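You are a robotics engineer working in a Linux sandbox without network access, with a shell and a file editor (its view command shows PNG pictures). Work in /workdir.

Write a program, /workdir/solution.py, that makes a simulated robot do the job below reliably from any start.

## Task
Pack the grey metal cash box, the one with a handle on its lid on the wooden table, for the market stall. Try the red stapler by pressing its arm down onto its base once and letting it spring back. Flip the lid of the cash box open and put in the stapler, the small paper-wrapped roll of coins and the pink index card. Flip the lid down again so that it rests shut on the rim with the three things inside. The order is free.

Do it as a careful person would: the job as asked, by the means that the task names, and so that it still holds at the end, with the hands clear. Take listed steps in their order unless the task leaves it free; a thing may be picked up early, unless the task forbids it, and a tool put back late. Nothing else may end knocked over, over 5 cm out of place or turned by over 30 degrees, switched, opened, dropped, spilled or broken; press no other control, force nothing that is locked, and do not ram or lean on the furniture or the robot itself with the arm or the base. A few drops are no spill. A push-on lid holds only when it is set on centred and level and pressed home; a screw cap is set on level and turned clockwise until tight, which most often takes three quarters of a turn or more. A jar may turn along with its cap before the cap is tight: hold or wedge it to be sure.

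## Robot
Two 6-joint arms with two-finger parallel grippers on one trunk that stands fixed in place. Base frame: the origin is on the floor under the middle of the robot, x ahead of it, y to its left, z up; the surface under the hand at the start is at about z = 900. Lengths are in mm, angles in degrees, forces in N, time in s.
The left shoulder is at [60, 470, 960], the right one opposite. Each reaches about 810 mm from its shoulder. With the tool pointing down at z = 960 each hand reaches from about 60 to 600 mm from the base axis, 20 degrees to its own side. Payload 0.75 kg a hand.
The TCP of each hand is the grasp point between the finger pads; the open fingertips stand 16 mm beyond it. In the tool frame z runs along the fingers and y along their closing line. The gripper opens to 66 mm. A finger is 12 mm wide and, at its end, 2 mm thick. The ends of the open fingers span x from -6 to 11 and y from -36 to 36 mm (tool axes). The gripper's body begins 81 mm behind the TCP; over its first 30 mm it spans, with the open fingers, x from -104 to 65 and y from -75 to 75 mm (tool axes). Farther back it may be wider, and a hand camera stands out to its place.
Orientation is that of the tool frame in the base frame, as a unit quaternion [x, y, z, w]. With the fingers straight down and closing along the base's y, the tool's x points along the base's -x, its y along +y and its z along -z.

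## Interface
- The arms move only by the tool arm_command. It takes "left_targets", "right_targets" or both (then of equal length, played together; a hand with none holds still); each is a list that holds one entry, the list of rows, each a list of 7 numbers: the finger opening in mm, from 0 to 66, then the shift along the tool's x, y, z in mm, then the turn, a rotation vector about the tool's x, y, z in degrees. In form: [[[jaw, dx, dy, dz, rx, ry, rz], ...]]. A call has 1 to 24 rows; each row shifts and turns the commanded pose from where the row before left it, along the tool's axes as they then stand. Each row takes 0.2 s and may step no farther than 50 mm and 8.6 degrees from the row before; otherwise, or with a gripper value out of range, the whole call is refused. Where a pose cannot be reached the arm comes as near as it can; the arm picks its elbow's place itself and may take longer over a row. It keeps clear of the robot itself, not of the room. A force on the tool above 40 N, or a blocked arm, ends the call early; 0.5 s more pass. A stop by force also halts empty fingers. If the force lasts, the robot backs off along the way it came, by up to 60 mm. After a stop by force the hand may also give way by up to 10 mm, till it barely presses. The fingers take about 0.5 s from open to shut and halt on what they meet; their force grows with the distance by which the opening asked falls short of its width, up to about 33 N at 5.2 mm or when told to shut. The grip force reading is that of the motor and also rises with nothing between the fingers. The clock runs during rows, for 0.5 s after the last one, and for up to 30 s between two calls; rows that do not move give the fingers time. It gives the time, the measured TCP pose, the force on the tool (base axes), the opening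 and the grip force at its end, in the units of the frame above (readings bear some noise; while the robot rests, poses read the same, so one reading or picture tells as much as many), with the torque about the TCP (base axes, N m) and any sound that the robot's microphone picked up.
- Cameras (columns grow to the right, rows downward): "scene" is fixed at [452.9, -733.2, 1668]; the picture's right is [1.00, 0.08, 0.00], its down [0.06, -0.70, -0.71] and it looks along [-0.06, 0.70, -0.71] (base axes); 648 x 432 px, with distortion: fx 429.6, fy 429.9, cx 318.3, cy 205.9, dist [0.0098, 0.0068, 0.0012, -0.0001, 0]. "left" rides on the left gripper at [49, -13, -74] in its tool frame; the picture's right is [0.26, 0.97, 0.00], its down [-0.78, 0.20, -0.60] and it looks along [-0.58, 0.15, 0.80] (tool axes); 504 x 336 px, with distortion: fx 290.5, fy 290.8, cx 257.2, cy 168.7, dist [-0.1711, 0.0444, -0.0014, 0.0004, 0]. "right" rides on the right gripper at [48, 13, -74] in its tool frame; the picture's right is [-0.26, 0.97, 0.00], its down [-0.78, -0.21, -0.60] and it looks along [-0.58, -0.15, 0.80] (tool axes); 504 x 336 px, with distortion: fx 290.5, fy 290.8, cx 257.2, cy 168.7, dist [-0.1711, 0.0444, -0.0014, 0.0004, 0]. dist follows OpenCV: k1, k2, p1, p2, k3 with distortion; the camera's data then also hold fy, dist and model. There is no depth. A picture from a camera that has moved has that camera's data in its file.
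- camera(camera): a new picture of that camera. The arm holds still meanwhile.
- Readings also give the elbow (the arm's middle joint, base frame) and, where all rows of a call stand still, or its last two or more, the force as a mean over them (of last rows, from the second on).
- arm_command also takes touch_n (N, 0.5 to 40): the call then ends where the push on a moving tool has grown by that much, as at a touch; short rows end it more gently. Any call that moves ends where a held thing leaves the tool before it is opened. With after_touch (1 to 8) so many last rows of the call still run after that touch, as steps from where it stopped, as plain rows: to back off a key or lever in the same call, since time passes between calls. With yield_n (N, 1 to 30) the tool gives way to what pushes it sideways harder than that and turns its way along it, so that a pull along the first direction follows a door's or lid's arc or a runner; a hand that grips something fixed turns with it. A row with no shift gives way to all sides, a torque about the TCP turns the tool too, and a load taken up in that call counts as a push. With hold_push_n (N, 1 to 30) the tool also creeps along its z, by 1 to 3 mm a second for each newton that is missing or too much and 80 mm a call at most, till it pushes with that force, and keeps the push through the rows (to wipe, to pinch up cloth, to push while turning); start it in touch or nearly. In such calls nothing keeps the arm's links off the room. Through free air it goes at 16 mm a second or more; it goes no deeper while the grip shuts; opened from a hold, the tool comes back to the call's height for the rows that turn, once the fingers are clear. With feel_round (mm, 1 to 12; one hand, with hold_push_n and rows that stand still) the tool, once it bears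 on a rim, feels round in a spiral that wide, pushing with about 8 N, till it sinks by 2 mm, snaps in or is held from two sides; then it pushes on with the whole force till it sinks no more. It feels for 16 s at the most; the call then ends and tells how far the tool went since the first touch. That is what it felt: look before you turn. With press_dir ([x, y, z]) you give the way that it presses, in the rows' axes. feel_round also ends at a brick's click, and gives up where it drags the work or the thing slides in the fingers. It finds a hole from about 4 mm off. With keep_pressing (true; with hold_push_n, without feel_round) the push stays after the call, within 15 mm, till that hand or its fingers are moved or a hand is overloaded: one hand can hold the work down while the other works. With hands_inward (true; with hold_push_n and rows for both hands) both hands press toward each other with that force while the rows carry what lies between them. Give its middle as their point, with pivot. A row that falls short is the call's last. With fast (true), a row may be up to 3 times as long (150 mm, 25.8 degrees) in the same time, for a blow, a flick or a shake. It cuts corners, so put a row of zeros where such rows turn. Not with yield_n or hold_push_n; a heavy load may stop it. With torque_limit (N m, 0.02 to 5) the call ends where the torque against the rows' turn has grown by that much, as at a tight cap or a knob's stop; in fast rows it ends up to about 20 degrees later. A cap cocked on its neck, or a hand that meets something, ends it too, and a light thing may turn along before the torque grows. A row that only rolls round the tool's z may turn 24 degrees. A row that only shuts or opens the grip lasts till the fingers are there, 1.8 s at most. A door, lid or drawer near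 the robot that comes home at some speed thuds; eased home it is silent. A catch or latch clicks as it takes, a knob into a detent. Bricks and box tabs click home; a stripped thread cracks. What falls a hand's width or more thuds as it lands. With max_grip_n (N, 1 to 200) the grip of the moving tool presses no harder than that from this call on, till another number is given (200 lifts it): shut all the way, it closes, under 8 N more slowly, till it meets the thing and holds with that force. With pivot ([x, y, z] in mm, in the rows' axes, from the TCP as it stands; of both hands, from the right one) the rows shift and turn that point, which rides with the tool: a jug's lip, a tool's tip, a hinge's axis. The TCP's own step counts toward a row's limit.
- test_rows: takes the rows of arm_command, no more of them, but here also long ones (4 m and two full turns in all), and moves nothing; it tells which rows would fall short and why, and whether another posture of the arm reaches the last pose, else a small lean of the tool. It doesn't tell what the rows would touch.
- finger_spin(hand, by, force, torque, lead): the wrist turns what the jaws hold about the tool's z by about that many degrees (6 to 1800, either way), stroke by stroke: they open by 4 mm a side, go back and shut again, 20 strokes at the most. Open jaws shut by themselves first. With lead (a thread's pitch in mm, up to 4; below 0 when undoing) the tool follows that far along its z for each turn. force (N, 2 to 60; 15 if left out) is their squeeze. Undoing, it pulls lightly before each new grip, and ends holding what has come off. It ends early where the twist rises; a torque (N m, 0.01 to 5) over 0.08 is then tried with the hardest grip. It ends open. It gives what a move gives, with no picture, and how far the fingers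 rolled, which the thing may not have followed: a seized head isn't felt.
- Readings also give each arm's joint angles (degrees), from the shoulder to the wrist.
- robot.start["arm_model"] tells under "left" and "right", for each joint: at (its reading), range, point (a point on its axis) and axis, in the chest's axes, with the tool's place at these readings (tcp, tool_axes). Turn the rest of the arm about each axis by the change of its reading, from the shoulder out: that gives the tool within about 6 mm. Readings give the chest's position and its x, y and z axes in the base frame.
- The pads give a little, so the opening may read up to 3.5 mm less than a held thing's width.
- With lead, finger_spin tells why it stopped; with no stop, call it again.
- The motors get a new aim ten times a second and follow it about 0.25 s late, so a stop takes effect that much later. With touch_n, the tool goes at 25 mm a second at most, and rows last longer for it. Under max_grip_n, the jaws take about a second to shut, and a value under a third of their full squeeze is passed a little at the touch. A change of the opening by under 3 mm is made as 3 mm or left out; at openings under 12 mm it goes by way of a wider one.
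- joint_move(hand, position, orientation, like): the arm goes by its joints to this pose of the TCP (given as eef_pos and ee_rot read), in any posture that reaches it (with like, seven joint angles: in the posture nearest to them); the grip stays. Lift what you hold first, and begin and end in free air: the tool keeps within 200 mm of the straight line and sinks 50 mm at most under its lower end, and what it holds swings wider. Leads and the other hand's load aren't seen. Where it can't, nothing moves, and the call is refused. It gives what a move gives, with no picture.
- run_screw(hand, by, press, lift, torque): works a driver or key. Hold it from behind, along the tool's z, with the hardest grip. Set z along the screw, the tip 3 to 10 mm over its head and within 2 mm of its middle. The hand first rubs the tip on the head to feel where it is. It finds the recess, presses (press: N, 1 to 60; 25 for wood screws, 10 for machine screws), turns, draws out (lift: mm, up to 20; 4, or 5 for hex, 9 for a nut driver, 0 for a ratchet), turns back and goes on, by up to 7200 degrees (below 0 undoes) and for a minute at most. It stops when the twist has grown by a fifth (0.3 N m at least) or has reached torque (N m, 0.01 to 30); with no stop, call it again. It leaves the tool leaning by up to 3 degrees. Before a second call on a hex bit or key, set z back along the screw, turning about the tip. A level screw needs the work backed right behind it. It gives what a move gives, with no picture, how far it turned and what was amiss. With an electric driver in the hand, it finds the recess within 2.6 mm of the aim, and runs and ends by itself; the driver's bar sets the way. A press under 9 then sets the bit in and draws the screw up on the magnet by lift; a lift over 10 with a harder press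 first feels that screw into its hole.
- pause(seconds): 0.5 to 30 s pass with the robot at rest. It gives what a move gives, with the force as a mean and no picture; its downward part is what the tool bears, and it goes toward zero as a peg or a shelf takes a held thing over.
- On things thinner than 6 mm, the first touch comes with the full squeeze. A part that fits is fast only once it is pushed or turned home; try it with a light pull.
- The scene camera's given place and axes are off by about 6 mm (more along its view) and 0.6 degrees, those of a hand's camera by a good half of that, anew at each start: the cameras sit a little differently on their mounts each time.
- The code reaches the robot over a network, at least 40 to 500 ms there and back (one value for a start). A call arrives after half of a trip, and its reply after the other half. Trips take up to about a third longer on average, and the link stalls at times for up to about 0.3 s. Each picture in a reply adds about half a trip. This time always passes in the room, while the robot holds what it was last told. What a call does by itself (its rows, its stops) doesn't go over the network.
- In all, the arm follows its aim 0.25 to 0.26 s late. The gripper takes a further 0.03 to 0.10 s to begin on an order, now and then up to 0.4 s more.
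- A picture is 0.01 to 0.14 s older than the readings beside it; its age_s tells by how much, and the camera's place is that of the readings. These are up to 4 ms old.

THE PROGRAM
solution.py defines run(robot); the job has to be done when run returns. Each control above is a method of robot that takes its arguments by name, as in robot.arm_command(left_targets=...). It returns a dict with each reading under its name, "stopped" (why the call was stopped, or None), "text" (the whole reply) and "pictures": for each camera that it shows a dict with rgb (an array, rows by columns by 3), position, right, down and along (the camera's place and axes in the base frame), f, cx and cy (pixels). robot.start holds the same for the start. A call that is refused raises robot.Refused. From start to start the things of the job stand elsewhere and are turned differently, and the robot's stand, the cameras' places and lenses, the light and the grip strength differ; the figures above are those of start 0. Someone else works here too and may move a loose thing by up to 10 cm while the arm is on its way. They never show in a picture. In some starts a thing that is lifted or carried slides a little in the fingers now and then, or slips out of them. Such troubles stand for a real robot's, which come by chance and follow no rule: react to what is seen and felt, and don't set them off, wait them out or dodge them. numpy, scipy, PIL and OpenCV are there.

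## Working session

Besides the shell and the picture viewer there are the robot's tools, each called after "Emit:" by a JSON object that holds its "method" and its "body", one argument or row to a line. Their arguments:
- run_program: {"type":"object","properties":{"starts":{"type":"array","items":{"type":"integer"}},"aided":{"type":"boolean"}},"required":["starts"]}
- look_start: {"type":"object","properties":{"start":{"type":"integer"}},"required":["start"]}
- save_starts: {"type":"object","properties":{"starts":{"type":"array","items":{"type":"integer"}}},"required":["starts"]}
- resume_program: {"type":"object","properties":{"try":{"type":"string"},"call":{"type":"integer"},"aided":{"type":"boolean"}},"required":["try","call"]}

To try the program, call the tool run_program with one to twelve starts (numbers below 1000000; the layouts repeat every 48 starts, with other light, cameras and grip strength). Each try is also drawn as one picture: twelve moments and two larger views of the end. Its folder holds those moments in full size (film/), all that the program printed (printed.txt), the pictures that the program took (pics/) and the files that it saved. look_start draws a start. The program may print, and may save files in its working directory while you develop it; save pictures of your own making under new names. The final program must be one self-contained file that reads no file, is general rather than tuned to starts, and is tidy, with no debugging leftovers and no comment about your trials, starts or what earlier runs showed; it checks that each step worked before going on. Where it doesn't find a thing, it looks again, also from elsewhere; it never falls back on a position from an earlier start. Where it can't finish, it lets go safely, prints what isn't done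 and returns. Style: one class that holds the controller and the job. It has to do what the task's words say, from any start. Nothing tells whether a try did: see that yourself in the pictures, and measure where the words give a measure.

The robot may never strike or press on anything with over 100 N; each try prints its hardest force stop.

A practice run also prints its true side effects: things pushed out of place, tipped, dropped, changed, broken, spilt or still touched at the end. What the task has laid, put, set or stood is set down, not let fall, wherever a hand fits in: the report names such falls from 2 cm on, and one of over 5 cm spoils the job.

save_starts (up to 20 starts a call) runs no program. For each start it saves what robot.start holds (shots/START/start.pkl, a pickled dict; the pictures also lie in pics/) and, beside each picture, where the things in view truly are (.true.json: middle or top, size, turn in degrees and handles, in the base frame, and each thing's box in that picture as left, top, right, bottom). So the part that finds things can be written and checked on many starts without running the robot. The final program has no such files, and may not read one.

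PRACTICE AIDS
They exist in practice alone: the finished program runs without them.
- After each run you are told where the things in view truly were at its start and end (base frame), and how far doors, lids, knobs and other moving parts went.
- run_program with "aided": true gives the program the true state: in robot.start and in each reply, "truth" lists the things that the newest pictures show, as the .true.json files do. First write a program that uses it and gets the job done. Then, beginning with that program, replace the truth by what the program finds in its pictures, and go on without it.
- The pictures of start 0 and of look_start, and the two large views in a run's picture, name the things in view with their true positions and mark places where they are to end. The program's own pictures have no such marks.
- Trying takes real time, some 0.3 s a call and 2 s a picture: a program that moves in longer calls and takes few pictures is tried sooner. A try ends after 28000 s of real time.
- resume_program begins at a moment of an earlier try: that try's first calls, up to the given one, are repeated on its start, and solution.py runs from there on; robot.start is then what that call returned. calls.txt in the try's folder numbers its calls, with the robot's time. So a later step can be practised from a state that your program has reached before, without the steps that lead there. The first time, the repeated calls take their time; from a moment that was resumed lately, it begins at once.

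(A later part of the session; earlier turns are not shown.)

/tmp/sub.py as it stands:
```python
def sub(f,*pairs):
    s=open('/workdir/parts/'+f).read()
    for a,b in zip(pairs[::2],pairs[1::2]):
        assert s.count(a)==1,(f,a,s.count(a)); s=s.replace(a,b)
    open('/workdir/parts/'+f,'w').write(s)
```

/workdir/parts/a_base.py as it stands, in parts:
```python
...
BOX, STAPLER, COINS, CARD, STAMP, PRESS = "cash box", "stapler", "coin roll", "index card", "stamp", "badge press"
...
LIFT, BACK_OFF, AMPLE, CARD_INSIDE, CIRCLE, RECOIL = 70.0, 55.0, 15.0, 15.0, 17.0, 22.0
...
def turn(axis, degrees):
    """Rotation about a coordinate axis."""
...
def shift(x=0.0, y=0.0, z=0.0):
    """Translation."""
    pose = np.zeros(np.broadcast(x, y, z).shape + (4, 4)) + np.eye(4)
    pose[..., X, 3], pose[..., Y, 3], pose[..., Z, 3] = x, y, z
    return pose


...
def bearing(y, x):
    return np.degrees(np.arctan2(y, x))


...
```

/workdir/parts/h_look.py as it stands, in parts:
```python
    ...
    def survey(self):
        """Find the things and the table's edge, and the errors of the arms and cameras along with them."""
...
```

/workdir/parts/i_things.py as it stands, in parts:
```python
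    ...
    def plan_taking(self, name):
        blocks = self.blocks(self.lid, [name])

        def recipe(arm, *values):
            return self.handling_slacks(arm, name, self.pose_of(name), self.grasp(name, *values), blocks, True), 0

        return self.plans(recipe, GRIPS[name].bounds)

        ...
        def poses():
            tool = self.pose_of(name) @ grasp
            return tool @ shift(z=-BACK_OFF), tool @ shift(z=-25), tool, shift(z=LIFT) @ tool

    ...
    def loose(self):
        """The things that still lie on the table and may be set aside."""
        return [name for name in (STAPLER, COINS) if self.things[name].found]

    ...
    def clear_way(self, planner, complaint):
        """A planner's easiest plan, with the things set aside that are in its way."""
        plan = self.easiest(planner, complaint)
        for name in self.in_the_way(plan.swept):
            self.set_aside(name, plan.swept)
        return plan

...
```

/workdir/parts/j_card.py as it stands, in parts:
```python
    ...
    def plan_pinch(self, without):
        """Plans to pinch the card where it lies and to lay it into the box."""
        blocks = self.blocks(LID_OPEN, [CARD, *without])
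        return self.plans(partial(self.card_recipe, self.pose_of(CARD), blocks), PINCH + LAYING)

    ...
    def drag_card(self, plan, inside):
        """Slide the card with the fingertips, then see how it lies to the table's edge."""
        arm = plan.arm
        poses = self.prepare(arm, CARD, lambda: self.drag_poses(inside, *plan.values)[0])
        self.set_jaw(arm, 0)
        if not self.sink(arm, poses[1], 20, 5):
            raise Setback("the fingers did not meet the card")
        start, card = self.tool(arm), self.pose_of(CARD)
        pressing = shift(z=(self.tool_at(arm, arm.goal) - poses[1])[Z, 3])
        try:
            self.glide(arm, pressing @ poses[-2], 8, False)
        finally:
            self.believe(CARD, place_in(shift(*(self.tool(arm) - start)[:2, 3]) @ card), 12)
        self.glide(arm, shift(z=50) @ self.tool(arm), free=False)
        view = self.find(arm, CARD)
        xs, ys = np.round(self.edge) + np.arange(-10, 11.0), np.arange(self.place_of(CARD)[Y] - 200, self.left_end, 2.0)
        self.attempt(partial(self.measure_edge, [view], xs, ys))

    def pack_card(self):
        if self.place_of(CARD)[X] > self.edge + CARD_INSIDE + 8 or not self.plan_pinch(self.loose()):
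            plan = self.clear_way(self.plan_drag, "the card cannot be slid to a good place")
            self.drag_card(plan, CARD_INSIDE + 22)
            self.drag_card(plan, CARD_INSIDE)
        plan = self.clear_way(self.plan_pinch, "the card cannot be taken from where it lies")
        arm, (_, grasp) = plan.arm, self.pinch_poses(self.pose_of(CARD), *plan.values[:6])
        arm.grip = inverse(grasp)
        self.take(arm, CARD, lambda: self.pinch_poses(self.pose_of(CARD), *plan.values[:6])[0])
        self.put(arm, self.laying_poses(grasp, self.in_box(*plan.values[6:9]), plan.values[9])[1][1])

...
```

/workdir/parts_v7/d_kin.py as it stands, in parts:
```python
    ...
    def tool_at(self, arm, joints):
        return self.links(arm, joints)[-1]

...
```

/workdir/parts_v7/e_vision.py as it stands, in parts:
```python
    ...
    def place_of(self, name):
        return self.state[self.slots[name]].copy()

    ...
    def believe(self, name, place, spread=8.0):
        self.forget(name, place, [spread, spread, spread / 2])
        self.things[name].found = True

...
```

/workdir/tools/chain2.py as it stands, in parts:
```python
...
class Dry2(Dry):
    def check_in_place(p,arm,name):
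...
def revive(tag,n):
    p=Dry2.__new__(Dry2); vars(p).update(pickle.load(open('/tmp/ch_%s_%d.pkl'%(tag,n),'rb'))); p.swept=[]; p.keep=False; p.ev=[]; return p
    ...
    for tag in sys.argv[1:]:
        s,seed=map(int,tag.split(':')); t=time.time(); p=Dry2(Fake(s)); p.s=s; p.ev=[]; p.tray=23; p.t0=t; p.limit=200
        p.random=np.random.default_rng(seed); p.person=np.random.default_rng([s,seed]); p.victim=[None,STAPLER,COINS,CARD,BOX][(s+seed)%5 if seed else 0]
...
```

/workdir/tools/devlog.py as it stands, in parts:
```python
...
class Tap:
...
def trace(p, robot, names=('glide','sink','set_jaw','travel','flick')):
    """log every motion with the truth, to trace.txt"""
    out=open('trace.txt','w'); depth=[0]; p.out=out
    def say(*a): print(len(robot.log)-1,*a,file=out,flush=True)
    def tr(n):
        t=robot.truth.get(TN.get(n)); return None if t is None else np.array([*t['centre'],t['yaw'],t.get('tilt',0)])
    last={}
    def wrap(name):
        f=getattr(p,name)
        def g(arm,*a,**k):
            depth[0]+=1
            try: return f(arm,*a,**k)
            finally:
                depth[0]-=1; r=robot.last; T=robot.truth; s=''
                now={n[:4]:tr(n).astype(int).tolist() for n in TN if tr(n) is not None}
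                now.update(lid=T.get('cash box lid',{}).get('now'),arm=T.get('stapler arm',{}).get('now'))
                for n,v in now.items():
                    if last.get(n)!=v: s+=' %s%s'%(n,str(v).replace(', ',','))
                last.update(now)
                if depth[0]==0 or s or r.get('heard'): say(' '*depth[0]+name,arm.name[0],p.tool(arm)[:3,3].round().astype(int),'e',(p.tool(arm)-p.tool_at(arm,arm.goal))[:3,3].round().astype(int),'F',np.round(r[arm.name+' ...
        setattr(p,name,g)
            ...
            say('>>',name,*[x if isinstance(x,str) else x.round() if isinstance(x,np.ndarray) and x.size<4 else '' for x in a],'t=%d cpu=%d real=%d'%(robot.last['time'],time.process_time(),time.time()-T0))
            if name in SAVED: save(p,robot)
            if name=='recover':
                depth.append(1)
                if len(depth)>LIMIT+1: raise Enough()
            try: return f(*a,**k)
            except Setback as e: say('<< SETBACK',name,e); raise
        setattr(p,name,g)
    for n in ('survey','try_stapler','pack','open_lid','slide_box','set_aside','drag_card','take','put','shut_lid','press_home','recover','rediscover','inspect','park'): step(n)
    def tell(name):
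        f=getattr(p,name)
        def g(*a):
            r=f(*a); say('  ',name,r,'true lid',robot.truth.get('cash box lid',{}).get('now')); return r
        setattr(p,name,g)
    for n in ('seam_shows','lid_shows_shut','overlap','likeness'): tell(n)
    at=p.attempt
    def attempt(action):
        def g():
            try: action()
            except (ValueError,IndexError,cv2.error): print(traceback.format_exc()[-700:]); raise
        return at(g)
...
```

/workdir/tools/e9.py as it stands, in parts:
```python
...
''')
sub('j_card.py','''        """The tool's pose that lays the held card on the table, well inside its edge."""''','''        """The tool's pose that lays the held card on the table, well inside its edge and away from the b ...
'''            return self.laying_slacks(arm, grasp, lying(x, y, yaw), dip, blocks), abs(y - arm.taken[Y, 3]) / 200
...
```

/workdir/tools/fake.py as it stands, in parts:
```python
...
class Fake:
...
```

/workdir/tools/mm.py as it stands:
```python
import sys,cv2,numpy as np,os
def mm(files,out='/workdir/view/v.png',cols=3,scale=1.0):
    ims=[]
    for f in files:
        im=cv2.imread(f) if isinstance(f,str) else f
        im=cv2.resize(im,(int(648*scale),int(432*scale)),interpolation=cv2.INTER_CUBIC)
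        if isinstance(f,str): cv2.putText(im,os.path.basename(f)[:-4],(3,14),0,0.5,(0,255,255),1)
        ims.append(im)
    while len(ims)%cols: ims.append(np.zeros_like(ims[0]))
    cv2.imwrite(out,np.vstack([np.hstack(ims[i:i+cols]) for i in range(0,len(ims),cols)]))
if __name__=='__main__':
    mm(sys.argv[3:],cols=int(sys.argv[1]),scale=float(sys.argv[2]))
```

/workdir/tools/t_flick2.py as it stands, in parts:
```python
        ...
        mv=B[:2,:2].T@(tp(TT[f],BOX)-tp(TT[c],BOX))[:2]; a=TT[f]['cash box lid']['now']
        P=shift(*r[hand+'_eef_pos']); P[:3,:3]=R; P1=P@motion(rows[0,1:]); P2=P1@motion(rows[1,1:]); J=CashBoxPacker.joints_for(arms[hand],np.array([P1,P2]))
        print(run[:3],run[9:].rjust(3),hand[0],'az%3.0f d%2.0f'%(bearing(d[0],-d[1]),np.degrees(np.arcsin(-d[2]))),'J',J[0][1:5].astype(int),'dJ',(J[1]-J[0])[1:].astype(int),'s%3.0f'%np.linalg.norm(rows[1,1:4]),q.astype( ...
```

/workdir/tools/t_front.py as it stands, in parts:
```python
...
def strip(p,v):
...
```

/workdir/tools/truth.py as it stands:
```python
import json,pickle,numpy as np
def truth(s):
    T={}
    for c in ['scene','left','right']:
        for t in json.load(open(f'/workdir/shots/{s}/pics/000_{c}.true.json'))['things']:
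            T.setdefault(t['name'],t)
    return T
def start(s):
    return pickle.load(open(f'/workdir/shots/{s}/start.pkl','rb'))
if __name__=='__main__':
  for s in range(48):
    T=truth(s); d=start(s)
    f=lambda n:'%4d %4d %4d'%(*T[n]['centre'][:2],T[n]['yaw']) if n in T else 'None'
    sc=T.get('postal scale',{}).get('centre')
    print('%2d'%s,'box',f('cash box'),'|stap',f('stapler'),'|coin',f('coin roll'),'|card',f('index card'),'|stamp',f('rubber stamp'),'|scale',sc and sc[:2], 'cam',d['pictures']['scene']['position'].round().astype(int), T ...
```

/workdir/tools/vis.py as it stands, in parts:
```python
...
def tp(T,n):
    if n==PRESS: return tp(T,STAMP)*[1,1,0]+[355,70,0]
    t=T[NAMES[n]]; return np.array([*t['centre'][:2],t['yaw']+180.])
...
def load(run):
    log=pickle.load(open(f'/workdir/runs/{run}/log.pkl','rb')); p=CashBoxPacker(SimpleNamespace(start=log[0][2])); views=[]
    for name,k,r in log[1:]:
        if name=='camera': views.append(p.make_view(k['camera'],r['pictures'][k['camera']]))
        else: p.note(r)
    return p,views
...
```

```bash
cd /workdir/tools; cat > t_drag.py <<'E'
from vis import *
import glob,re
rows=[]
for f in sorted(sum((glob.glob('/workdir/runs/%s_*/trace.txt'%r) for r in sys.argv[1:]),[])):
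    L=[re.sub(' +',' ',l) for l in open(f)]; log=pickle.load(open(f.replace('trace.txt','log.pkl'),'rb'))
    TT=[]; T={}
    for n,k,r in log: T={**T,**{t['name']:t for t in r.get('truth',[])}}; TT.append(T)
    step=''
    for i,l in enumerate(L):
        if '>>' in l: step=l.split()[2]
        if step=='drag_card' and ' sink ' in l and ' glide ' in L[i+1]:
            a,b=int(l.split()[0]),int(L[i+1].split()[0]); hand={'l':'left','r':'right'}[l.split()[2]]
            d=np.array(log[b][2][hand+'_eef_pos'])-log[a][2][hand+'_eef_pos']; D=np.hypot(*d[:2])
            if D<18: continue
            c=(np.array(tp(TT[b],CARD))-tp(TT[a],CARD))[:2]
            R=turn(Z,-bearing(d[1],d[0]))[:3,:3]@Rotation.from_quat(log[a][2][hand+'_ee_rot']).as_matrix()
            rows.append((np.hypot(*c)/D,D,np.degrees(np.arcsin(R[0,2])),np.degrees(np.arcsin(R[1,2])),np.degrees(np.arcsin(R[2,0])),np.degrees(np.arcsin(R[2,1])),bearing(R[1,0],R[0,0]),log[a][2][hand+'_ft_force'][2],log[b][2][hand+'_ft_force'][2],d[2],f.split('/')[3]))
print('ratio dist tiltfwd tiltside xaxis_up yaxis_up xbearing Fz0 Fz1 dz')
for r in sorted(rows): print('%.2f'%r[0],*['%4.0f'%v for v in r[1:-1]],r[-1])
E
python3 t_drag.py 038 039 040 041 042 044 045
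```

```text
ratio dist tiltfwd tiltside xaxis_up yaxis_up xbearing Fz0 Fz1 dz
0.40  111   -4   10   10    3  127   17    1   -2 039_start25
0.45   25   -0    1    2   -0   95   18    4    0 045_start140
0.48  151    0    1    0    1  149   17    2   -2 045_start140
0.50   89   -0    1    1    1  157   18   -2   -0 045_start140
0.68   86   -6    9   11    3  140   18    1    0 039_start25
0.71   28    1    3    1   -3   -4   18    3    0 045_start125
0.71   37   -1    3    2    3  172   20    4    0 040_start62
0.72   19   -5   -0    1   -5  108   15    1    0 041_start74
0.74  188   -4    2    4    0  147   16    6   -1 041_start74
0.75   77    3   -0   -1   -3 -111   16    3   -0 045_start600
0.75   27   -1    1   -0    1 -147   20    3    0 039_start9
0.76  119   -3    2    3    0  156   21    2    0 041_start80
0.77   40   -2   -1    2    2 -122   20    3    1 040_start58
0.77   21    1   -1    1   -0  -50   18    2   -0 041_start67
0.78  119    3   -1   -3   -0  157   22    6   -0 042_start552
0.78   39   -0    0    0   -0  156   20    3    0 041_start78
0.82   27   -5   -3    4    4  -98   20    4    0 041_start69
0.82   29   -3   -1    3   -1 -179   20    5    0 045_start154
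0.82   28   -2    2   -2   -2  -11   16    4    0 039_start22
0.83   57   -0    0   -0    0 -156   17    2    0 041_start64
0.83   43   -3   -0    3   -0 -179   19    3    0 045_start154
0.84   66   -5    1    5    0  169   15    4   -0 041_start74
0.85   37    3   -0    0   -3  -89   18    2   -0 045_start600
0.86   20   -0   -3    0   -3 -177   16    3    0 040_start54
0.87   20    4    2   -3   -3 -116   19    3    0 040_start56
0.87   28    1   -3    2    2  -41   18    4   -0 045_start150
0.87   21    1   -2    2    2  -37   18    4   -0 045_start150
0.87   19   -8    4    9    1  162   15    3    0 039_start25
0.88   52    1    4   -4   -2  -75   22    6    0 044_start96
0.88   26   -1   -1    1   -1 -173   20    3    0 041_start75
0.88   27    3   -0   -2   -1 -155   21    4   -0 041_start76
0.89   23   -1    1   -1    0  -75   21    3    0 044_start105
0.89   69   -1   -1    1   -1  175   18    4   -1 041_start75
0.89   61   -6    7    7    6  175   18    4    1 042_start83
0.89   25   -2   -2   -1    3  -13   21    4    0 039_start39
0.89   26    4    2    3   -3  -17   19    5    0 040_start56
0.89   23   -6    2    0   -7   73   15    3    0 044_start101
0.89   20    3    3   -3   -3  -96   21    9   -0 044_start104
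0.89   20   -3   -1    2    2  -94   19    3    0 040_start61
0.90   21   -3    2    4   -2  120   20    4    0 045_start140
0.90   20   -4   -2   -3   -4   83   20    3   -0 045_start149
0.90  121    2    1   -2    1  171   21    7    0 042_start88
0.90   24   -1    0   -1    1  -32   24    6    0 038_start15
0.90   23   -1    1    0    1 -144   23    5    0 040_start50
0.90   28   -1   -0    1    0 -163   24    4    0 039_start15
0.90   21   -1   -0   -0    1  -71   18    5    0 041_start79
0.90   22   -2   -2    3    1 -115   20    4    0 045_start135
0.90   63   -1    1    0    1 -143   20    6    0 040_start50
0.91   26   -6    2    0   -6   73   20    3    0 040_start53
0.91   22    1    1   -2    0 -160   25    8    0 042_start88
0.91   53    1    4   -3    3 -148   21    7    0 039_start0
0.91   88    2   -1   -2   -1 -170   20    5   -0 041_start76
0.91   82   -1   -3    2   -2 -152   22    6    0 042_start90
0.91   23    2    2   -2    2 -171   22    6   -0 042_start89
0.92   25   -1    1   -1    2 -109   19    5    0 042_start81
0.92   33   -0    0   -0    0 -154   17    3    0 041_start64
0.92   44   -4    1    3    1 -177   22    8    0 041_start80
0.92   25   -6    6    6    6  179   19    5    1 042_start83
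0.92   23    1    4   -3    3 -152   22    6    0 038_start11
0.92   71   -4    2    4    1  165   22    8    0 042_start82
0.92   61   -1    1    0    1 -156   22    7   -0 039_start9
0.92   23    2    4   -4    3 -158   21    6    0 045_start155
0.92   27    1    4   -4   -2  -69   24    6    0 044_start96
0.92   22    4    1    3   -3  -32   19    6    0 040_start56
0.92   21   -2    0   -2    1  -36   29    8    0 038_start43
0.92   26    2    3   -3    2 -152   24    6    0 040_start52
0.93   30   -0    0    0    0 -171   20    3    0 039_start44
0.93   67    1    1   -1   -1 -109   20    7   -0 041_start71
0.93   23   -1    1   -0    2 -120   26    9    0 040_start84
0.93   31   -1    3    1    3  171   16    5   -0 040_start62
0.93   29    1    1   -0   -2  -46   20    6   -0 038_start7
0.93   78   -1   -0    1   -0 -164   20    8    0 039_start15
0.93   24   -1   -0   -1    1  -19   25    7    0 038_start15
0.93   36   -2   -0    2    2 -124   24    5    0 040_start58
0.93   66   -1    1   -1    1  -84   22    6    0 044_start105
0.93   25   -6   -0    5    3 -144   22    8    0 044_start106
0.93   23   -0    4   -3    2 -125   24    8    0 041_start77
0.93   29   -0    0    0    0 -171   18    4    0 041_start78
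0.94  171   -0    5    0   -5    4   16    1   -0 044_start101
0.94   19   -3    0   -2   -2   47   20    7    0 044_start106
0.94  137    1    1    0    1  146   19    2   -0 039_start44
0.94   28    1    1   -1   -1  -72   22    7    0 041_start71
0.94   24   -3   -0   -1   -2   62   20    6    0 044_start106
0.94   46   -1    1   -0    2 -116   25    8    0 040_start84
0.94   24   -3   -0    2    1 -153   24   10    0 042_start94
0.95  166   -1    5   -1   -5    4   18    3   -0 040_start53
0.95   31   -2    1   -2    1  -61   22    6    0 038_start43
0.95   39    3   -1   -3   -1  178   19    5   -0 042_start552
0.95   86   -3   -1    3    0 -151   22    8    1 042_start94
0.95   26   -1    1   -0    1 -131   25    5    0 041_start68
0.95   25   -1   -3    2   -2 -156   28    8    0 042_start90
0.95   40   -0    4   -3    3 -131   20    6    0 041_start77
0.95   20    3    2   -3   -3 -100   20    7   -0 044_start104
0.95   64   -2   -2   -0   -3  125   20    5   -0 040_start54
0.95  104    1    3    0    3  160   24    5    0 042_start93
0.95   20   -0    0   -0    0  -75   30    9    0 039_start17
0.96   24   -1    3   -0    3 -163   24    6    0 042_start93
0.96   61    1    1    2   -1   23   17    2   -0 045_start140
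0.96  139   -4    3   -3   -3    6   20    3   -1 045_start149
0.96   22   -2    2   -1    2 -101   21    6    0 040_start60
0.96   54    2    1   -2    1  177   20   10    0 042_start86
0.96   97   -4    5    5    3  153   19    5   -0 044_start106
0.96   23    1    4   -3    3 -140   22    8    0 039_start0
0.97   97   -1    3   -1    3 -145   25   10   -0 040_start60
0.97   35   -2    2   -1    2 -108   22    8    0 042_start81
0.97   27   -1   -1    1    1  -95   17    5   -0 042_start95
0.97   37   -1   -0    0    1  -74   25   10    0 039_start17
0.97  102   -1    1   -0    1 -133   21    4   -0 041_start79
0.98   22    0    1   -1   -0 -100   23    8    0 042_start85
0.98   46    4    2   -3    3  156   21    7    0 038_start11
0.98   22   -4    0   -4   -2   25   26    7    0 042_start82
0.99   19   -2   -1    1    2  -94   21    7    0 042_start95
0.99   52   -2    2    1    3 -149   19    6   -0 040_start61
0.99   50    4    2   -3    4  148   21    8    0 045_start155
0.99   37    1    0   -1    0 -176   25    7    0 042_start85
1.00  147    3    1   -0   -4  -75   22    8    1 045_start125
1.00   70   -2   -1    2    0 -140   12    5   -0 044_start102
1.00   89    4    1   -2    3  138   24   10   -0 040_start52
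1.00  145    3    0   -1    3  114   27    7    0 042_start89
1.00  115   -0   -2    1   -1 -127   22    5   -1 041_start67
1.01   31    2    0   -1   -1 -105   24   12    0 038_start7
```

```bash
cd /workdir/tools; python3 - <<'E'
from sub import sub
sub('j_card.py','''        pressing = shift(z=(self.tool_at(arm, arm.goal) - poses[1])[Z, 3])
''','''        pressing = shift(z=(self.tool_at(arm, arm.goal) - poses[1])[Z, 3] - 4)
''','''        if self.place_of(CARD)[X] > self.edge + CARD_INSIDE + 8 or not self.plan_pinch(self.loose()):
            plan = self.clear_way(self.plan_drag, "the card cannot be slid to a good place")
            self.drag_card(plan, CARD_INSIDE + 22)
            self.drag_card(plan, CARD_INSIDE)
''','''        if not self.card_juts_out() or not self.plan_pinch(self.loose()):
            plan = self.clear_way(self.plan_drag, "the card cannot be slid to a good place")
            for short in (22, 0, 0, 0):
                self.drag_card(plan, CARD_INSIDE + short)
                if self.card_juts_out():
                    break
''','''    def pack_card(self):
''','''    def card_juts_out(self):
        return self.place_of(CARD)[X] < self.edge + CARD_INSIDE + 8

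    def pack_card(self):
''')
E
cd /workdir; cat tools/vis.py | head -30; python3 tools/build.py exp/full.py; export OMP_NUM_THREADS=1; sed -i 's/p.limit=200/p.limit=int(os.environ.get("LIM",200))/' tools/chain2.py; (KEEP=1 LIM=20 python3 tools/chain2.py 5:1 & KEEP=1 LIM=20 python3 tools/chain2.py 39:2; wait)
```

```text
import sys,pickle,time,glob; sys.path[:0]=['/workdir/tools']
from truth import *
from mm import mm
exec(''.join(open(f).read() for f in sorted(glob.glob('/workdir/parts/*.py'))))
np.set_printoptions(precision=1,suppress=True,linewidth=220)
NAMES={BOX:'cash box',STAPLER:'stapler',COINS:'coin roll',CARD:'index card',STAMP:'rubber stamp'}
def tp(T,n):
    if n==PRESS: return tp(T,STAMP)*[1,1,0]+[355,70,0]
    t=T[NAMES[n]]; return np.array([*t['centre'][:2],t['yaw']+180.])
def err(p,T,n,per=180): d=p-tp(T,n); d[2]=wrapped(d[2],per); return d
def draw(v,view,mask=False):
    im=view.rgb[...,::-1].copy()
    if mask: im[...,0]+=60*view.hidden
    im=im.clip(0,255).astype(np.uint8)
    for o,c,pts,px,n in v.thing_samples(view)+(v.finger_samples(view) if view.name!='scene' and view.jaw>60 else []):
        for u in px: cv2.circle(im,tuple(np.round(u*16).astype(int).tolist()),12,(0,255,0),-1,cv2.LINE_AA,4)
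    for n in(COINS,STAMP):
        if v.things[n].found:
            for u in v.pixels(view,apply(inverse(v.camera_pose(view))@v.pose_of(n),v.things[n].parts[0])): cv2.circle(im,tuple(np.round(u*16).astype(int).tolist()),12,(255,255,0),-1,cv2.LINE_AA,4)
    return im
def load(run):
    log=pickle.load(open(f'/workdir/runs/{run}/log.pkl','rb')); p=CashBoxPacker(SimpleNamespace(start=log[0][2])); views=[]
    for name,k,r in log[1:]:
        if name=='camera': views.append(p.make_view(k['camera'],r['pictures'][k['camera']]))
        else: p.note(r)
    return p,views
S13=[0,7,39,12,36,38,25,18,44,22,17,35]
def edge_of(s): T=truth(s); return T['rubber stamp']['centre'][0]-60
def fmt(e): return '%5.1f %5.1f %5.1f'%tuple(e)
2112 lines
5:1 22s #0 press:l0.5 PERSON(stap,63,24,0) #1 press:l1.1 #2 stand:r0.6 turn:r3.0 lid:r0.2 ASIDE(stap) put:r0.2 <<there is no other place for the stapler.>> #3 stand:r0.6 turn:r3.0 lid:r0.1 ASIDE(stap) put:r0.2 <<there is no other place for the stapler.>> #4 TIMEOUT #5 TIMEOUT
39:2 28s #0 press:l0.0 PERSON(stap,0,-48,-7) #1 press:l0.0 #2 lid:l0.1 ASIDE(stap) put:l0.3 <<there is no other place for the stapler.>> #3 lid:l0.1 ASIDE(stap) put:l0.3 <<there is no other place for the stapler.>> #4 lid:l0.1 ASIDE(stap) put:l0.3 <<there is no other place for the stapler.>> [attempt>glide] [attempt>recover>back_off>glide] #5 TIMEOUT #6 TIMEOUT
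```

```bash
cd /workdir/tools; export OMP_NUM_THREADS=1; cat > t_why.py <<'E'
from chain2 import *
for a in sys.argv[1:]:
    tag,n=a.split('#'); p=revive(tag,int(n)); print(tag,'edge',p.edge,'left',p.left_end,'tray',p.tray_side,{k:p.place_of(k).round() for k in p.things})
    print('taking'); why(p,lambda:p.plan_taking(STAPLER))
    o=p.plan_staging
    def st(*a):
        print('staging next',a[1].name); out=[]
        why(p,lambda:out.extend(o(*a))); return out
    p.plan_staging=st
    print(p.attempt(p.make_room))
E
python3 t_why.py '5:1#2' '39:2#2'
```

```text
5:1 edge 390.0 left 331.0 tray -25.31315302933598 {'index card': array([422., 261., 271.]), 'stapler': array([549.,  82.,  84.]), 'cash box': array([ 636., -202.,   93.]), 'coin roll': array([ 410., -199.,   81.]), 'stamp': array([ 450., -382.,  270.]), 'badge press': array([ 805., -312.,    0.])}
taking
cost 19.4 [10. 42.  0.  0.] [-0.7  1.  -0.3] l joint2 pose0 33 l tray pose2 -3 l shelves pose4 2 |
cost 58.9 [-10. -42.   0.   1.] [-2.8  1.  -2. ] 
staging next right
cost 35.9 [421.   5.  78.  10.  42.   0.   0.   0.  -1. -22.   0.   0.] [-0.7  1.  -0.3  0.7  1.   1.5  1.   0.   1.   1.5  0.3 14.7  8.1  7.8 -0.8] l joint2 pose0 33 l tray pose2 -3 l shelves pose4 2 | | r joint2 pose0 47 |
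cost 59.8 [ 616. -433.   24.  -10.  -42.    0.    1.    0.   -1.  -22.    0.    0.] [-2.8  1.  -2.   1.   1.   1.   1.   0.9  1.   1.5 10.7 46.1  4.3 41.5  1.7] | |
staging next right
cost 20.2 [425.  -6.  92.  10.  42.   0.   0.   1.  10.  42.   0.   0.] [-0.7  1.  -0.3  1.   1.   1.5  1.   1.   1.   1.5  1.3 15.4  6.7  8.5  1.7] l joint2 pose0 33 l tray pose2 -3 l shelves pose4 2 | | |
cost 59.7 [ 494. -292.  -57.  -10.  -42.    0.    1.    0.    5.  -33.    0.    1.] [-2.8  1.  -2.   1.5  1.   1.2  1.   1.4  1.   1.5  3.9 35.1  1.1 28.2  1.7] | |
there is no other place for the stapler
39:2 edge 390.0 left 388.0 tray 200.39551832166845 {'index card': array([445., 318., 153.]), 'stapler': array([485., 174., 173.]), 'cash box': array([519.,  54.,   9.]), 'coin roll': array([ 494., -145.,   53.]), 'stamp': array([ 450., -235.,  270.]), 'badge press': array([ 805., -165.,    0.])}
taking
cost 11.9 [10. 42.  0.  0.] [ 1.3  1.  -0.7] l cash box pose2 -3 l lid pose2 -6 l lid pose2 -7 |
cost 77.9 [10. 42.  0.  0.] [-5.1  1.  -2. ] 
staging next left
cost 23.1 [415. 208.  91.  10.  42.   0.   0.   1.  -1. -29.   0.   0.] [ 1.3  1.  -0.7  2.5  1.   1.5  0.8  2.3  1.   1.5  0.7  4.9  0.6  0.3 -0.5] l cash box pose2 -3 l lid pose2 -6 l lid pose2 -7 | | |
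cost 136.3 [419.  -8. -81.  10.  40.   0.   0.   0.  -1. -29.   0.   0.] [-5.1  1.  -2.   0.8  1.  -1.4 -1.   0.5  1.   0.9  0.4 19.4 -2.4 13.4  1.7] r cash box pose2 -10 r cash box pose2 3 r lid pose2 -14 r lid pose2 -13 r lid pose2 2 r stamp pose4 2 | |
staging next right
cost 76.2 [ 433.  -77. -200.   10.   42.    0.    0.    1.   -3.  -42.    0.    1.] [ 1.3  1.  -0.7 -0.5  1.  -1.5  0.2  0.9  1.  -1.1 -1.6 26.4  0.2 20.7  1.7] l cash box pose2 -3 l lid pose2 -6 l lid pose2 -7 | l joint2 pose0 37 l cash box pose2 -15 l cash box pose2 -11 l lid pose2 -15 l lid pose2 -12 l lid pose2 -14 | r cash box pose2 -11 r cash box pose2 -11 r lid pose2 -1 r lid pose0 1 r lid pose1 -2 r lid pose2 -11 r cash box pose2 1 r cash box pose2 -11 r lid pose0 -6 r lid pose0 -7 |
cost 78.7 [ 537. -303.  -90.   10.   42.    0.    0.    1.   -3.  -42.    0.    1.] [-5.1  1.  -2.   1.3  1.   1.5  1.   1.3  1.   1.5  8.9 39.  13.1 32.3  1.7] | |
staging next left
cost 12.7 [477. 221. 183.  10.  42.   0.   0.   1.  -5. -40.   0.   0.] [ 1.3  1.  -0.7  1.6  1.   1.5  1.   1.6  1.   1.5  1.1  7.7  4.1  1.1  1.7] l cash box pose2 -3 l lid pose2 -6 l lid pose2 -7 | | |
cost 127.2 [ 415. -105.  161.    8.   42.    0.    1.    1.  -10.  -42.    0.    1.] [-5.1  1.  -2.   1.4  1.   0.3  0.1 -1.   1.   0.  -2.9 28.3  2.2 22.9  1.7] r lid pose2 3 | l joint2 pose0 27 l lid pose2 0 l lid pose2 0 |
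there is no other place for the stapler
```

```bash
cd /workdir/tools; cat t_person.py; python3 t_person.py 038,039,040,041,042,044,045 2>&1 | tail -50
```

```text
"""moves of things while no hand is near"""
from vis import *
import os,re
for run in sorted(r for r in os.listdir('/workdir/runs') if r[:3] in sys.argv[1].split(',')):
    log=pickle.load(open(f'/workdir/runs/{run}/log.pkl','rb')); last={}; out=[]
    steps=[(int(l.split()[0]),' '.join(l.split(' t=')[0].split()[2:4])) for l in open(f'/workdir/runs/{run}/trace.txt') if '>>' in l]
    near={}; tips_=[]
    for i,(name,k,r) in enumerate(log):
        if 'left_eef_pos' in r: tips_=np.array([r['left_eef_pos'],r['right_eef_pos']])
        for t in r.get('truth',[]):
            n=t['name']
            if n not in('cash box','stapler','coin roll','index card'): continue
            v=np.array([*t['centre'],t['yaw']]); half={'cash box':(125,90,60),'stapler':(75,19,40),'coin roll':(35,13,13),'index card':(63,38,1)}[n]
            d=CashBoxPacker.distances(np.float32(tips_),shift(*v[:3])@turn(Z,v[3]),half).min()
            if n in last and np.hypot(*(v-last[n])[:2])>8 and max(d,near[n])>22 and min(d,near[n])>8 and v[2]<930 and last[n][2]<930:
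                st=[s for c,s in steps if c<i][-1]
                if out and out[-1][0]==n and i-out[-1][1]<4: out[-1][3]=v
                else: out.append([n,i,last[n],v,near[n],st])
            last[n]=v; near[n]=d
    for n,i,a,b,d,st in out:
        if np.hypot(*(b-a)[:2])>30: print(run[:3],run[9:],i,n[:5],a[[0,1,3]].astype(int),'->',(b-a)[:2].astype(int),int(wrapped(b[3]-a[3])),'hand',int(d),st)
041 64 265 stapl [ 554 -240 -143] -> [ 7 66] -31 hand 35 slide_box [
041 64 265 coin  [ 556 -312   49] -> [-31  75] -31 hand 70 slide_box [
041 64 265 index [ 585 -282   42] -> [-19  56] -31 hand 90 slide_box [
041 67 301 coin  [ 448 -148 -158] -> [  1 -34] 33 hand 72 slide_box [
041 67 304 stapl [ 518 -183   91] -> [35  2] 2 hand 35 slide_box [
041 67 304 coin  [ 471 -194  -82] -> [36  1] 2 hand 65 slide_box [
041 67 304 index [ 494 -166   78] -> [35  1] 2 hand 90 slide_box [
041 68 24 stapl [386 203 -10] -> [-17 -47] -22 hand 50 try_stapler
041 69 242 stapl [ 520 -235   62] -> [16 26] -31 hand 40 slide_box [
041 69 242 coin  [ 532 -316   49] -> [-28  32] -31 hand 77 slide_box [
041 71 257 stapl [ 551 -266 -153] -> [10 30] -31 hand 39 slide_box [
041 71 257 coin  [ 554 -325 -152] -> [-35  49] -51 hand 76 slide_box [
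041 74 93 cash  [ 626 -173  -87] -> [-62   1] -15 hand 28 slide_box [
041 74 347 stapl [ 582 -157 -130] -> [ 22 -46] 1 hand 48 slide_box [
041 74 347 cash  [ 592 -110  -89] -> [ 22 -46] 1 hand 24 slide_box [
041 74 347 coin  [ 628 -179   61] -> [ 23 -46] 0 hand 85 slide_box [
041 74 347 index [ 589 -136  102] -> [ 22 -46] 1 hand 104 slide_box [
041 75 293 stapl [ 521 -164 -103] -> [41 30] -1 hand 41 slide_box [
041 75 293 coin  [ 568 -196   82] -> [41 30] -1 hand 75 slide_box [
041 75 293 index [ 555 -166  -81] -> [42 30] -1 hand 97 slide_box [
041 76 66 stapl [ 381   86 -104] -> [77 14] 30 hand 78 take stapler
041 78 243 stapl [ 485 -171   55] -> [14 45] -30 hand 42 slide_box [
041 78 243 coin  [ 473 -265 -175] -> [-32  65] -31 hand 90 slide_box [
041 78 243 index [ 485 -231   69] -> [-16  53] -30 hand 98 slide_box [
041 78 244 coin  [ 441 -200  154] -> [-22  32] -19 hand 88 slide_box [
041 79 275 stapl [ 446 -161 -175] -> [ 21 -29] 32 hand 53 slide_box [
041 79 275 coin  [ 446 -105  169] -> [ -8 -37] 32 hand 76 slide_box [
041 79 275 index [ 448 -137 -168] -> [  8 -31] 31 hand 102 slide_box [
041 79 277 stapl [ 485 -170 -110] -> [53 14] 2 hand 38 slide_box [
041 79 278 coin  [ 437 -139 -124] -> [49  5] 1 hand 66 slide_box [
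041 79 278 index [ 468 -150 -101] -> [49  6] 0 hand 92 slide_box [
042 85 290 index [ 478 -125   28] -> [56 -6] 74 hand 95 slide_box [
042 86 163 coin  [ 324 -178    6] -> [ 16 -73] -7 hand 79 take coin
042 89 325 index [ 492  -84 -102] -> [36 19] 40 hand 94 slide_box [523.
042 94 252 coin  [482 -97 -14] -> [-10  40] -32 hand 78 slide_box [557.
042 94 254 stapl [ 558  -29 -111] -> [38 42] 0 hand 37 slide_box [557.
042 94 254 coin  [467 -49 -65] -> [37 42] 0 hand 70 slide_box [557.
042 94 254 index [565 -43 113] -> [38 41] 0 hand 93 slide_box [557.
042 95 19 stapl [330 -49  79] -> [60  4] -20 hand 49 try_stapler
042 95 235 index [ 569 -276   60] -> [-32   8] -23 hand 95 slide_box [
044 101 300 index [ 609 -236   55] -> [46  9] 27 hand 96 slide_box [
044 105 19 stapl [367  33 -87] -> [-14 -93] -3 hand 94 try_stapler
044 105 314 index [ 540 -184  -33] -> [ 4 66] -72 hand 89 slide_box [
044 106 83 index [375 219  46] -> [-10  95] -1 hand 98 drag_card
044 107 37 cash  [ 547 -167  -86] -> [ 19 -62] 0 hand 163 open_lid
044 96 230 stapl [ 454 -485  -85] -> [ 60 -49] 12 hand 36 take stapler
045 140 331 coin  [ 424 -194  -28] -> [23 68] -6 hand 84 take coin
045 140 446 index [ 618 -236   54] -> [40 17] 24 hand 97 slide_box [
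045 149 318 index [ 613 -262   69] -> [60 17] 25 hand 94 slide_box [
045 154 24 stapl [340 -29 -45] -> [27 62] 25 hand 51 try_stapler
```

```bash
cd /workdir/tools; export OMP_NUM_THREADS=1; cat > t_moved.py <<'E'
# after a person's move, can the thing be taken at all?
from chain2 import *
name={'s':STAPLER,'c':COINS}[sys.argv[1]]; bad=[]; n=0
for s in range(48):
    p=Dry2(Fake(s)); p.s=s; p.tray=23
    for k in range(12):
        p.survey(); p.ev=[]; p.person=np.random.default_rng([s,k,7])
        while not p.ev:
            p.victim=name
            try: p.check_in_place(None,name)
            except Setback: pass
            if p.victim is None: break
        n+=1
        if not p.plan_taking(name): bad.append((s,p.place_of(name)))
pickle.dump(bad,open('/tmp/bad_%s.pkl'%sys.argv[1],'wb')); print(name,len(bad),'of',n)
E
(time python3 t_moved.py s) 2>&1 | grep -v '^$' & python3 t_moved.py c; wait
cat > t_bad.py <<'E'
from chain2 import *
import io,contextlib
name={'s':STAPLER,'c':COINS}[sys.argv[1]]
for s,place in pickle.load(open('/tmp/bad_%s.pkl'%sys.argv[1],'rb')):
    p=Dry2(Fake(s)); p.s=s; p.tray=23; p.survey(); p.believe(name,place); f=io.StringIO()
    with contextlib.redirect_stdout(f): why(p,lambda:p.plan_taking(name))
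    l=min(f.getvalue().strip().split('\n'),key=lambda l:float(l.split()[1]))
    print(s,int(p.edge),place.round(),l)
E
python3 t_bad.py s; python3 t_bad.py c
```

```text
stapler 42 of 576
real	2m20.032s
user	2m17.097s
sys	0m0.852s
coin roll 6 of 576
1 290 [402. 109. 355.] cost 14.7 [-10. -42.   0.   1.] [ 2.1  1.  -1.1] l cash box pose2 -8 l cash box pose2 -11 l lid pose1 -7 l lid pose1 -2 l lid pose1 -8 |
1 290 [398. 124. 358.] cost 9.3 [-10. -42.   0.   1.] [ 2.3  1.  -0.4] l cash box pose2 -4 l cash box pose2 -4 l lid pose1 2 l lid pose2 -1 l lid pose2 -2 |
5 390 [525.  87.  64.] cost 46.9 [10. 42.  0.  1.] [-2.  1. -2.] 
5 390 [503. -14. 102.] cost 6.2 [10. 42.  0.  0.] [-0.   1.   1.5] l joint2 pose0 46 |
5 390 [535. 105.  80.] cost 9.9 [-10.  42.   0.   0.] [-0.4  1.   0.3] l joint2 pose0 38 l shelves pose4 3 |
7 340 [464.  18. 252.] cost 7.1 [-10. -42.   0.   1.] [-0.1  1.   0.9] l joint2 pose0 44 |
7 340 [ 445. -137.  270.] cost 10.1 [-10.   9.   0.   1.] [ 0.5  1.  -0.5] r cash box pose2 3 r lid pose2 -5 r lid pose2 -5 |
9 290 [433.  -7.  82.] cost 6.4 [10. 42.  0.  0.] [ 0.5  1.  -0. ] l shelves pose4 3 l lid pose2 0 l lid pose2 -0 |
11 340 [416. -80. 260.] cost 11.9 [10. 42.  0.  0.] [ 1.6  1.  -0.7] r cash box pose2 -3 r lid pose2 -6 r lid pose2 -7 |
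14 340 [450. -61.  57.] cost 11.2 [ 10. -17.   0.   0.] [ 0.3  1.  -0.6] r lid pose2 -4 r lid pose2 -6 r lid pose2 -4 |
17 340 [425. 175. 184.] cost 14.4 [10. 42.  0.  0.] [ 2.1  1.  -1. ] l cash box pose2 -7 l lid pose2 -9 l lid pose2 -10 |
18 290 [385. 235. 191.] cost 8.5 [-10. -30.   0.   1.] [ 0.6  1.  -0.3] l lid pose2 -1 l lid pose2 -3 |
25 390 [473. -24. 167.] cost 6.1 [10. 42.  0.  0.] [-0.   1.   1.5] l joint2 pose0 47 |
25 390 [474. -42. 160.] cost 7.0 [10. 42.  0.  0.] [-0.1  1.   1.5] l joint2 pose0 44 |
26 390 [505.  62.  77.] cost 7.7 [10. 42.  0.  0.] [-0.2  1.   1.5] l joint2 pose0 43 |
27 340 [445.  -5.  97.] cost 14.0 [10. 42.  0.  0.] [ 0.9  1.  -1. ] l cash box pose2 -7 l cash box pose2 -10 l lid pose1 -7 l lid pose1 -2 l lid pose1 -7 |
27 340 [434. -19. 100.] cost 15.4 [10. 42.  0.  0.] [ 0.9  1.  -1.2] l cash box pose2 -6 l cash box pose2 -6 l lid pose2 -6 l lid pose2 -11 l lid pose2 -12 |
30 340 [411.   4. 181.] cost 9.6 [10. 42.  0.  0.] [ 0.6  1.  -0.4] l cash box pose2 1 l lid pose2 -4 l lid pose2 -4 l lid pose3 -1 |
30 340 [464. 116. 228.] cost 7.3 [-10.  42.   0.   0.] [-0.2  1.   1.5] l joint2 pose0 44 |
34 290 [367.  12. 249.] cost 13.3 [-10. -42.   0.   1.] [ 1.3  1.  -0.9] l cash box pose2 -8 l cash box pose2 -9 l lid pose1 -4 l lid pose2 -9 l lid pose2 -8 |
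34 290 [383.  24. 253.] cost 7.4 [-10. -21.   0.   1.] [ 0.6  1.  -0.2] l cash box pose2 -2 l cash box pose2 -1 l lid pose1 -2 l lid pose1 2 |
34 290 [394.  44. 220.] cost 12.4 [-10. -37.   0.   1.] [-0.4  1.   0. ] l joint2 pose0 38 l cash box pose2 0 l cash box pose2 1 l lid pose1 0 |
34 290 [364.   5. 265.] cost 10.0 [-10. -42.   0.   1.] [ 1.8  1.  -0.5] l cash box pose2 -3 l cash box pose2 -4 l lid pose1 2 l lid pose2 -5 l lid pose2 -4 |
36 290 [389. 102. 329.] cost 10.7 [-10. -41.   0.   1.] [ 0.6  1.  -0.6] l cash box pose2 -2 l cash box pose2 -1 l lid pose2 -4 l lid pose2 -6 l lid pose2 -5 |
36 290 [425.  98. 346.] cost 9.4 [10. -6.  0.  0.] [ 0.3  1.  -0.4] l lid pose2 -4 l lid pose2 -4 |
36 290 [420.  96. 328.] cost 6.4 [-10. -33.   0.   1.] [ 0.6  1.  -0. ] l lid pose2 1 l lid pose2 -0 |
36 290 [403.  83. 340.] cost 17.0 [-10.  -0.   0.   1.] [ 0.5  1.  -1.3] l cash box pose2 -12 l lid pose2 -13 l lid pose2 -7 |
39 390 [477. 174. 199.] cost 15.3 [-10.   6.   0.   1.] [ 0.3  1.  -1.1] l cash box pose2 -2 l lid pose2 -10 l lid pose2 -11 |
39 390 [473. 174. 174.] cost 10.7 [10. 42.  0.  0.] [ 1.4  1.  -0.6] l cash box pose2 -1 l lid pose2 -6 l lid pose2 -6 l lid pose2 3 |
39 390 [494. 170. 178.] cost 17.6 [ 8. 16.  0.  0.] [ 1.   1.  -1.4] l cash box pose2 -8 l lid pose2 -14 l lid pose2 -14 |
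39 390 [471. 177. 200.] cost 11.8 [-10.   3.   0.   1.] [ 0.3  1.  -0.7] l cash box pose2 2 l lid pose2 -6 l lid pose2 -7 |
39 390 [487. 171. 183.] cost 17.7 [10. 23.  0.  1.] [ 1.3  1.  -1.5] l cash box pose2 -7 l lid pose2 -14 l lid pose2 -15 |
39 390 [511. 166. 190.] cost 18.2 [ 3. 34.  0.  0.] [ 1.3  1.  -1.5] l cash box pose2 -12 l lid pose2 -15 l lid pose2 -13 l lid pose2 -12 |
39 390 [470. 168. 177.] cost 16.2 [10. 42.  0.  0.] [ 1.6  1.  -1.3] l cash box pose2 -8 l lid pose2 -11 l lid pose2 -13 l lid pose2 2 |
39 390 [483. 177. 182.] cost 13.8 [10. 19.  0.  0.] [ 1.3  1.  -1. ] l cash box pose2 -1 l lid pose2 -7 l lid pose2 -10 |
39 390 [482. 174. 174.] cost 12.0 [10. 42.  0.  0.] [ 1.3  1.  -0.7] l cash box pose2 -3 l lid pose2 -6 l lid pose2 -7 |
39 390 [519. 166. 186.] cost 18.2 [-3. 34.  0.  0.] [ 1.2  1.  -1.5] l cash box pose2 -12 l lid pose2 -15 l lid pose2 -8 l lid pose2 -3 |
42 290 [380. 146. 180.] cost 16.3 [ 9. 32.  0.  0.] [ 2.4  1.  -1.3] l cash box pose2 -13 l cash box pose2 -13 l lid pose2 -13 l lid pose2 -11 l lid pose2 -11 |
42 290 [405. 152. 165.] cost 12.9 [10. 42.  0.  0.] [ 1.1  1.  -0.9] l cash box pose2 -5 l cash box pose2 -4 l lid pose2 -7 l lid pose2 -9 l lid pose2 -6 |
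42 290 [368. 157. 172.] cost 8.5 [10. 42.  0.  0.] [ 1.7  1.  -0.3] l cash box pose2 -1 l cash box pose2 -1 l lid pose2 -3 l lid pose2 -3 |
46 290 [467.  97. 183.] cost 6.4 [10. 42.  0.  0.] [ 1.5  1.  -0. ] l lid pose2 2 l lid pose2 -0 |
46 290 [463.  90. 199.] cost 17.8 [10. 24.  0.  1.] [ 0.2  1.  -1.3] l joint2 pose0 51 l cash box pose2 -5 l lid pose2 -12 l lid pose2 -13 |
2 340 [392. -32. 272.] cost 6.5 [10. 27. 24.  1.] [ 0.8  1.  -0.1] r cash box pose1 0 r cash box pose1 -1 r lid pose1 1 r lid pose1 -0 |
14 340 [ 398. -374.  176.] cost 7.8 [10. 10. 24.  0.] [ 1.6  1.  -0.2] r stamp pose2 -2 |
24 340 [ 413. -183.  193.] cost 8.3 [ 10.  34. -12.   0.] [ 0.3  1.  -0.2] r joint4 pose2 20 r cash box pose2 -1 r cash box pose2 2 r lid pose2 3 r lid pose2 -2 r lid pose1 2 r stamp pose2 -2 |
25 390 [ 505. -300.  261.] cost 9.7 [10. 33. 24.  1.] [ 1.2  1.  -0.5] r cash box pose2 -5 r cash box pose2 -4 r lid pose1 -5 r lid pose1 -4 r stamp pose4 -5 |
30 340 [ 516. -238.  357.] cost 7.7 [10.  7. 24.  0.] [ 0.6  1.  -0.2] r cash box pose1 -2 r lid pose2 -2 |
47 290 [ 371. -425.  171.] cost 7.6 [10. 21. 24.  0.] [ 1.4  1.  -0.2] r stamp pose0 -2 |
```

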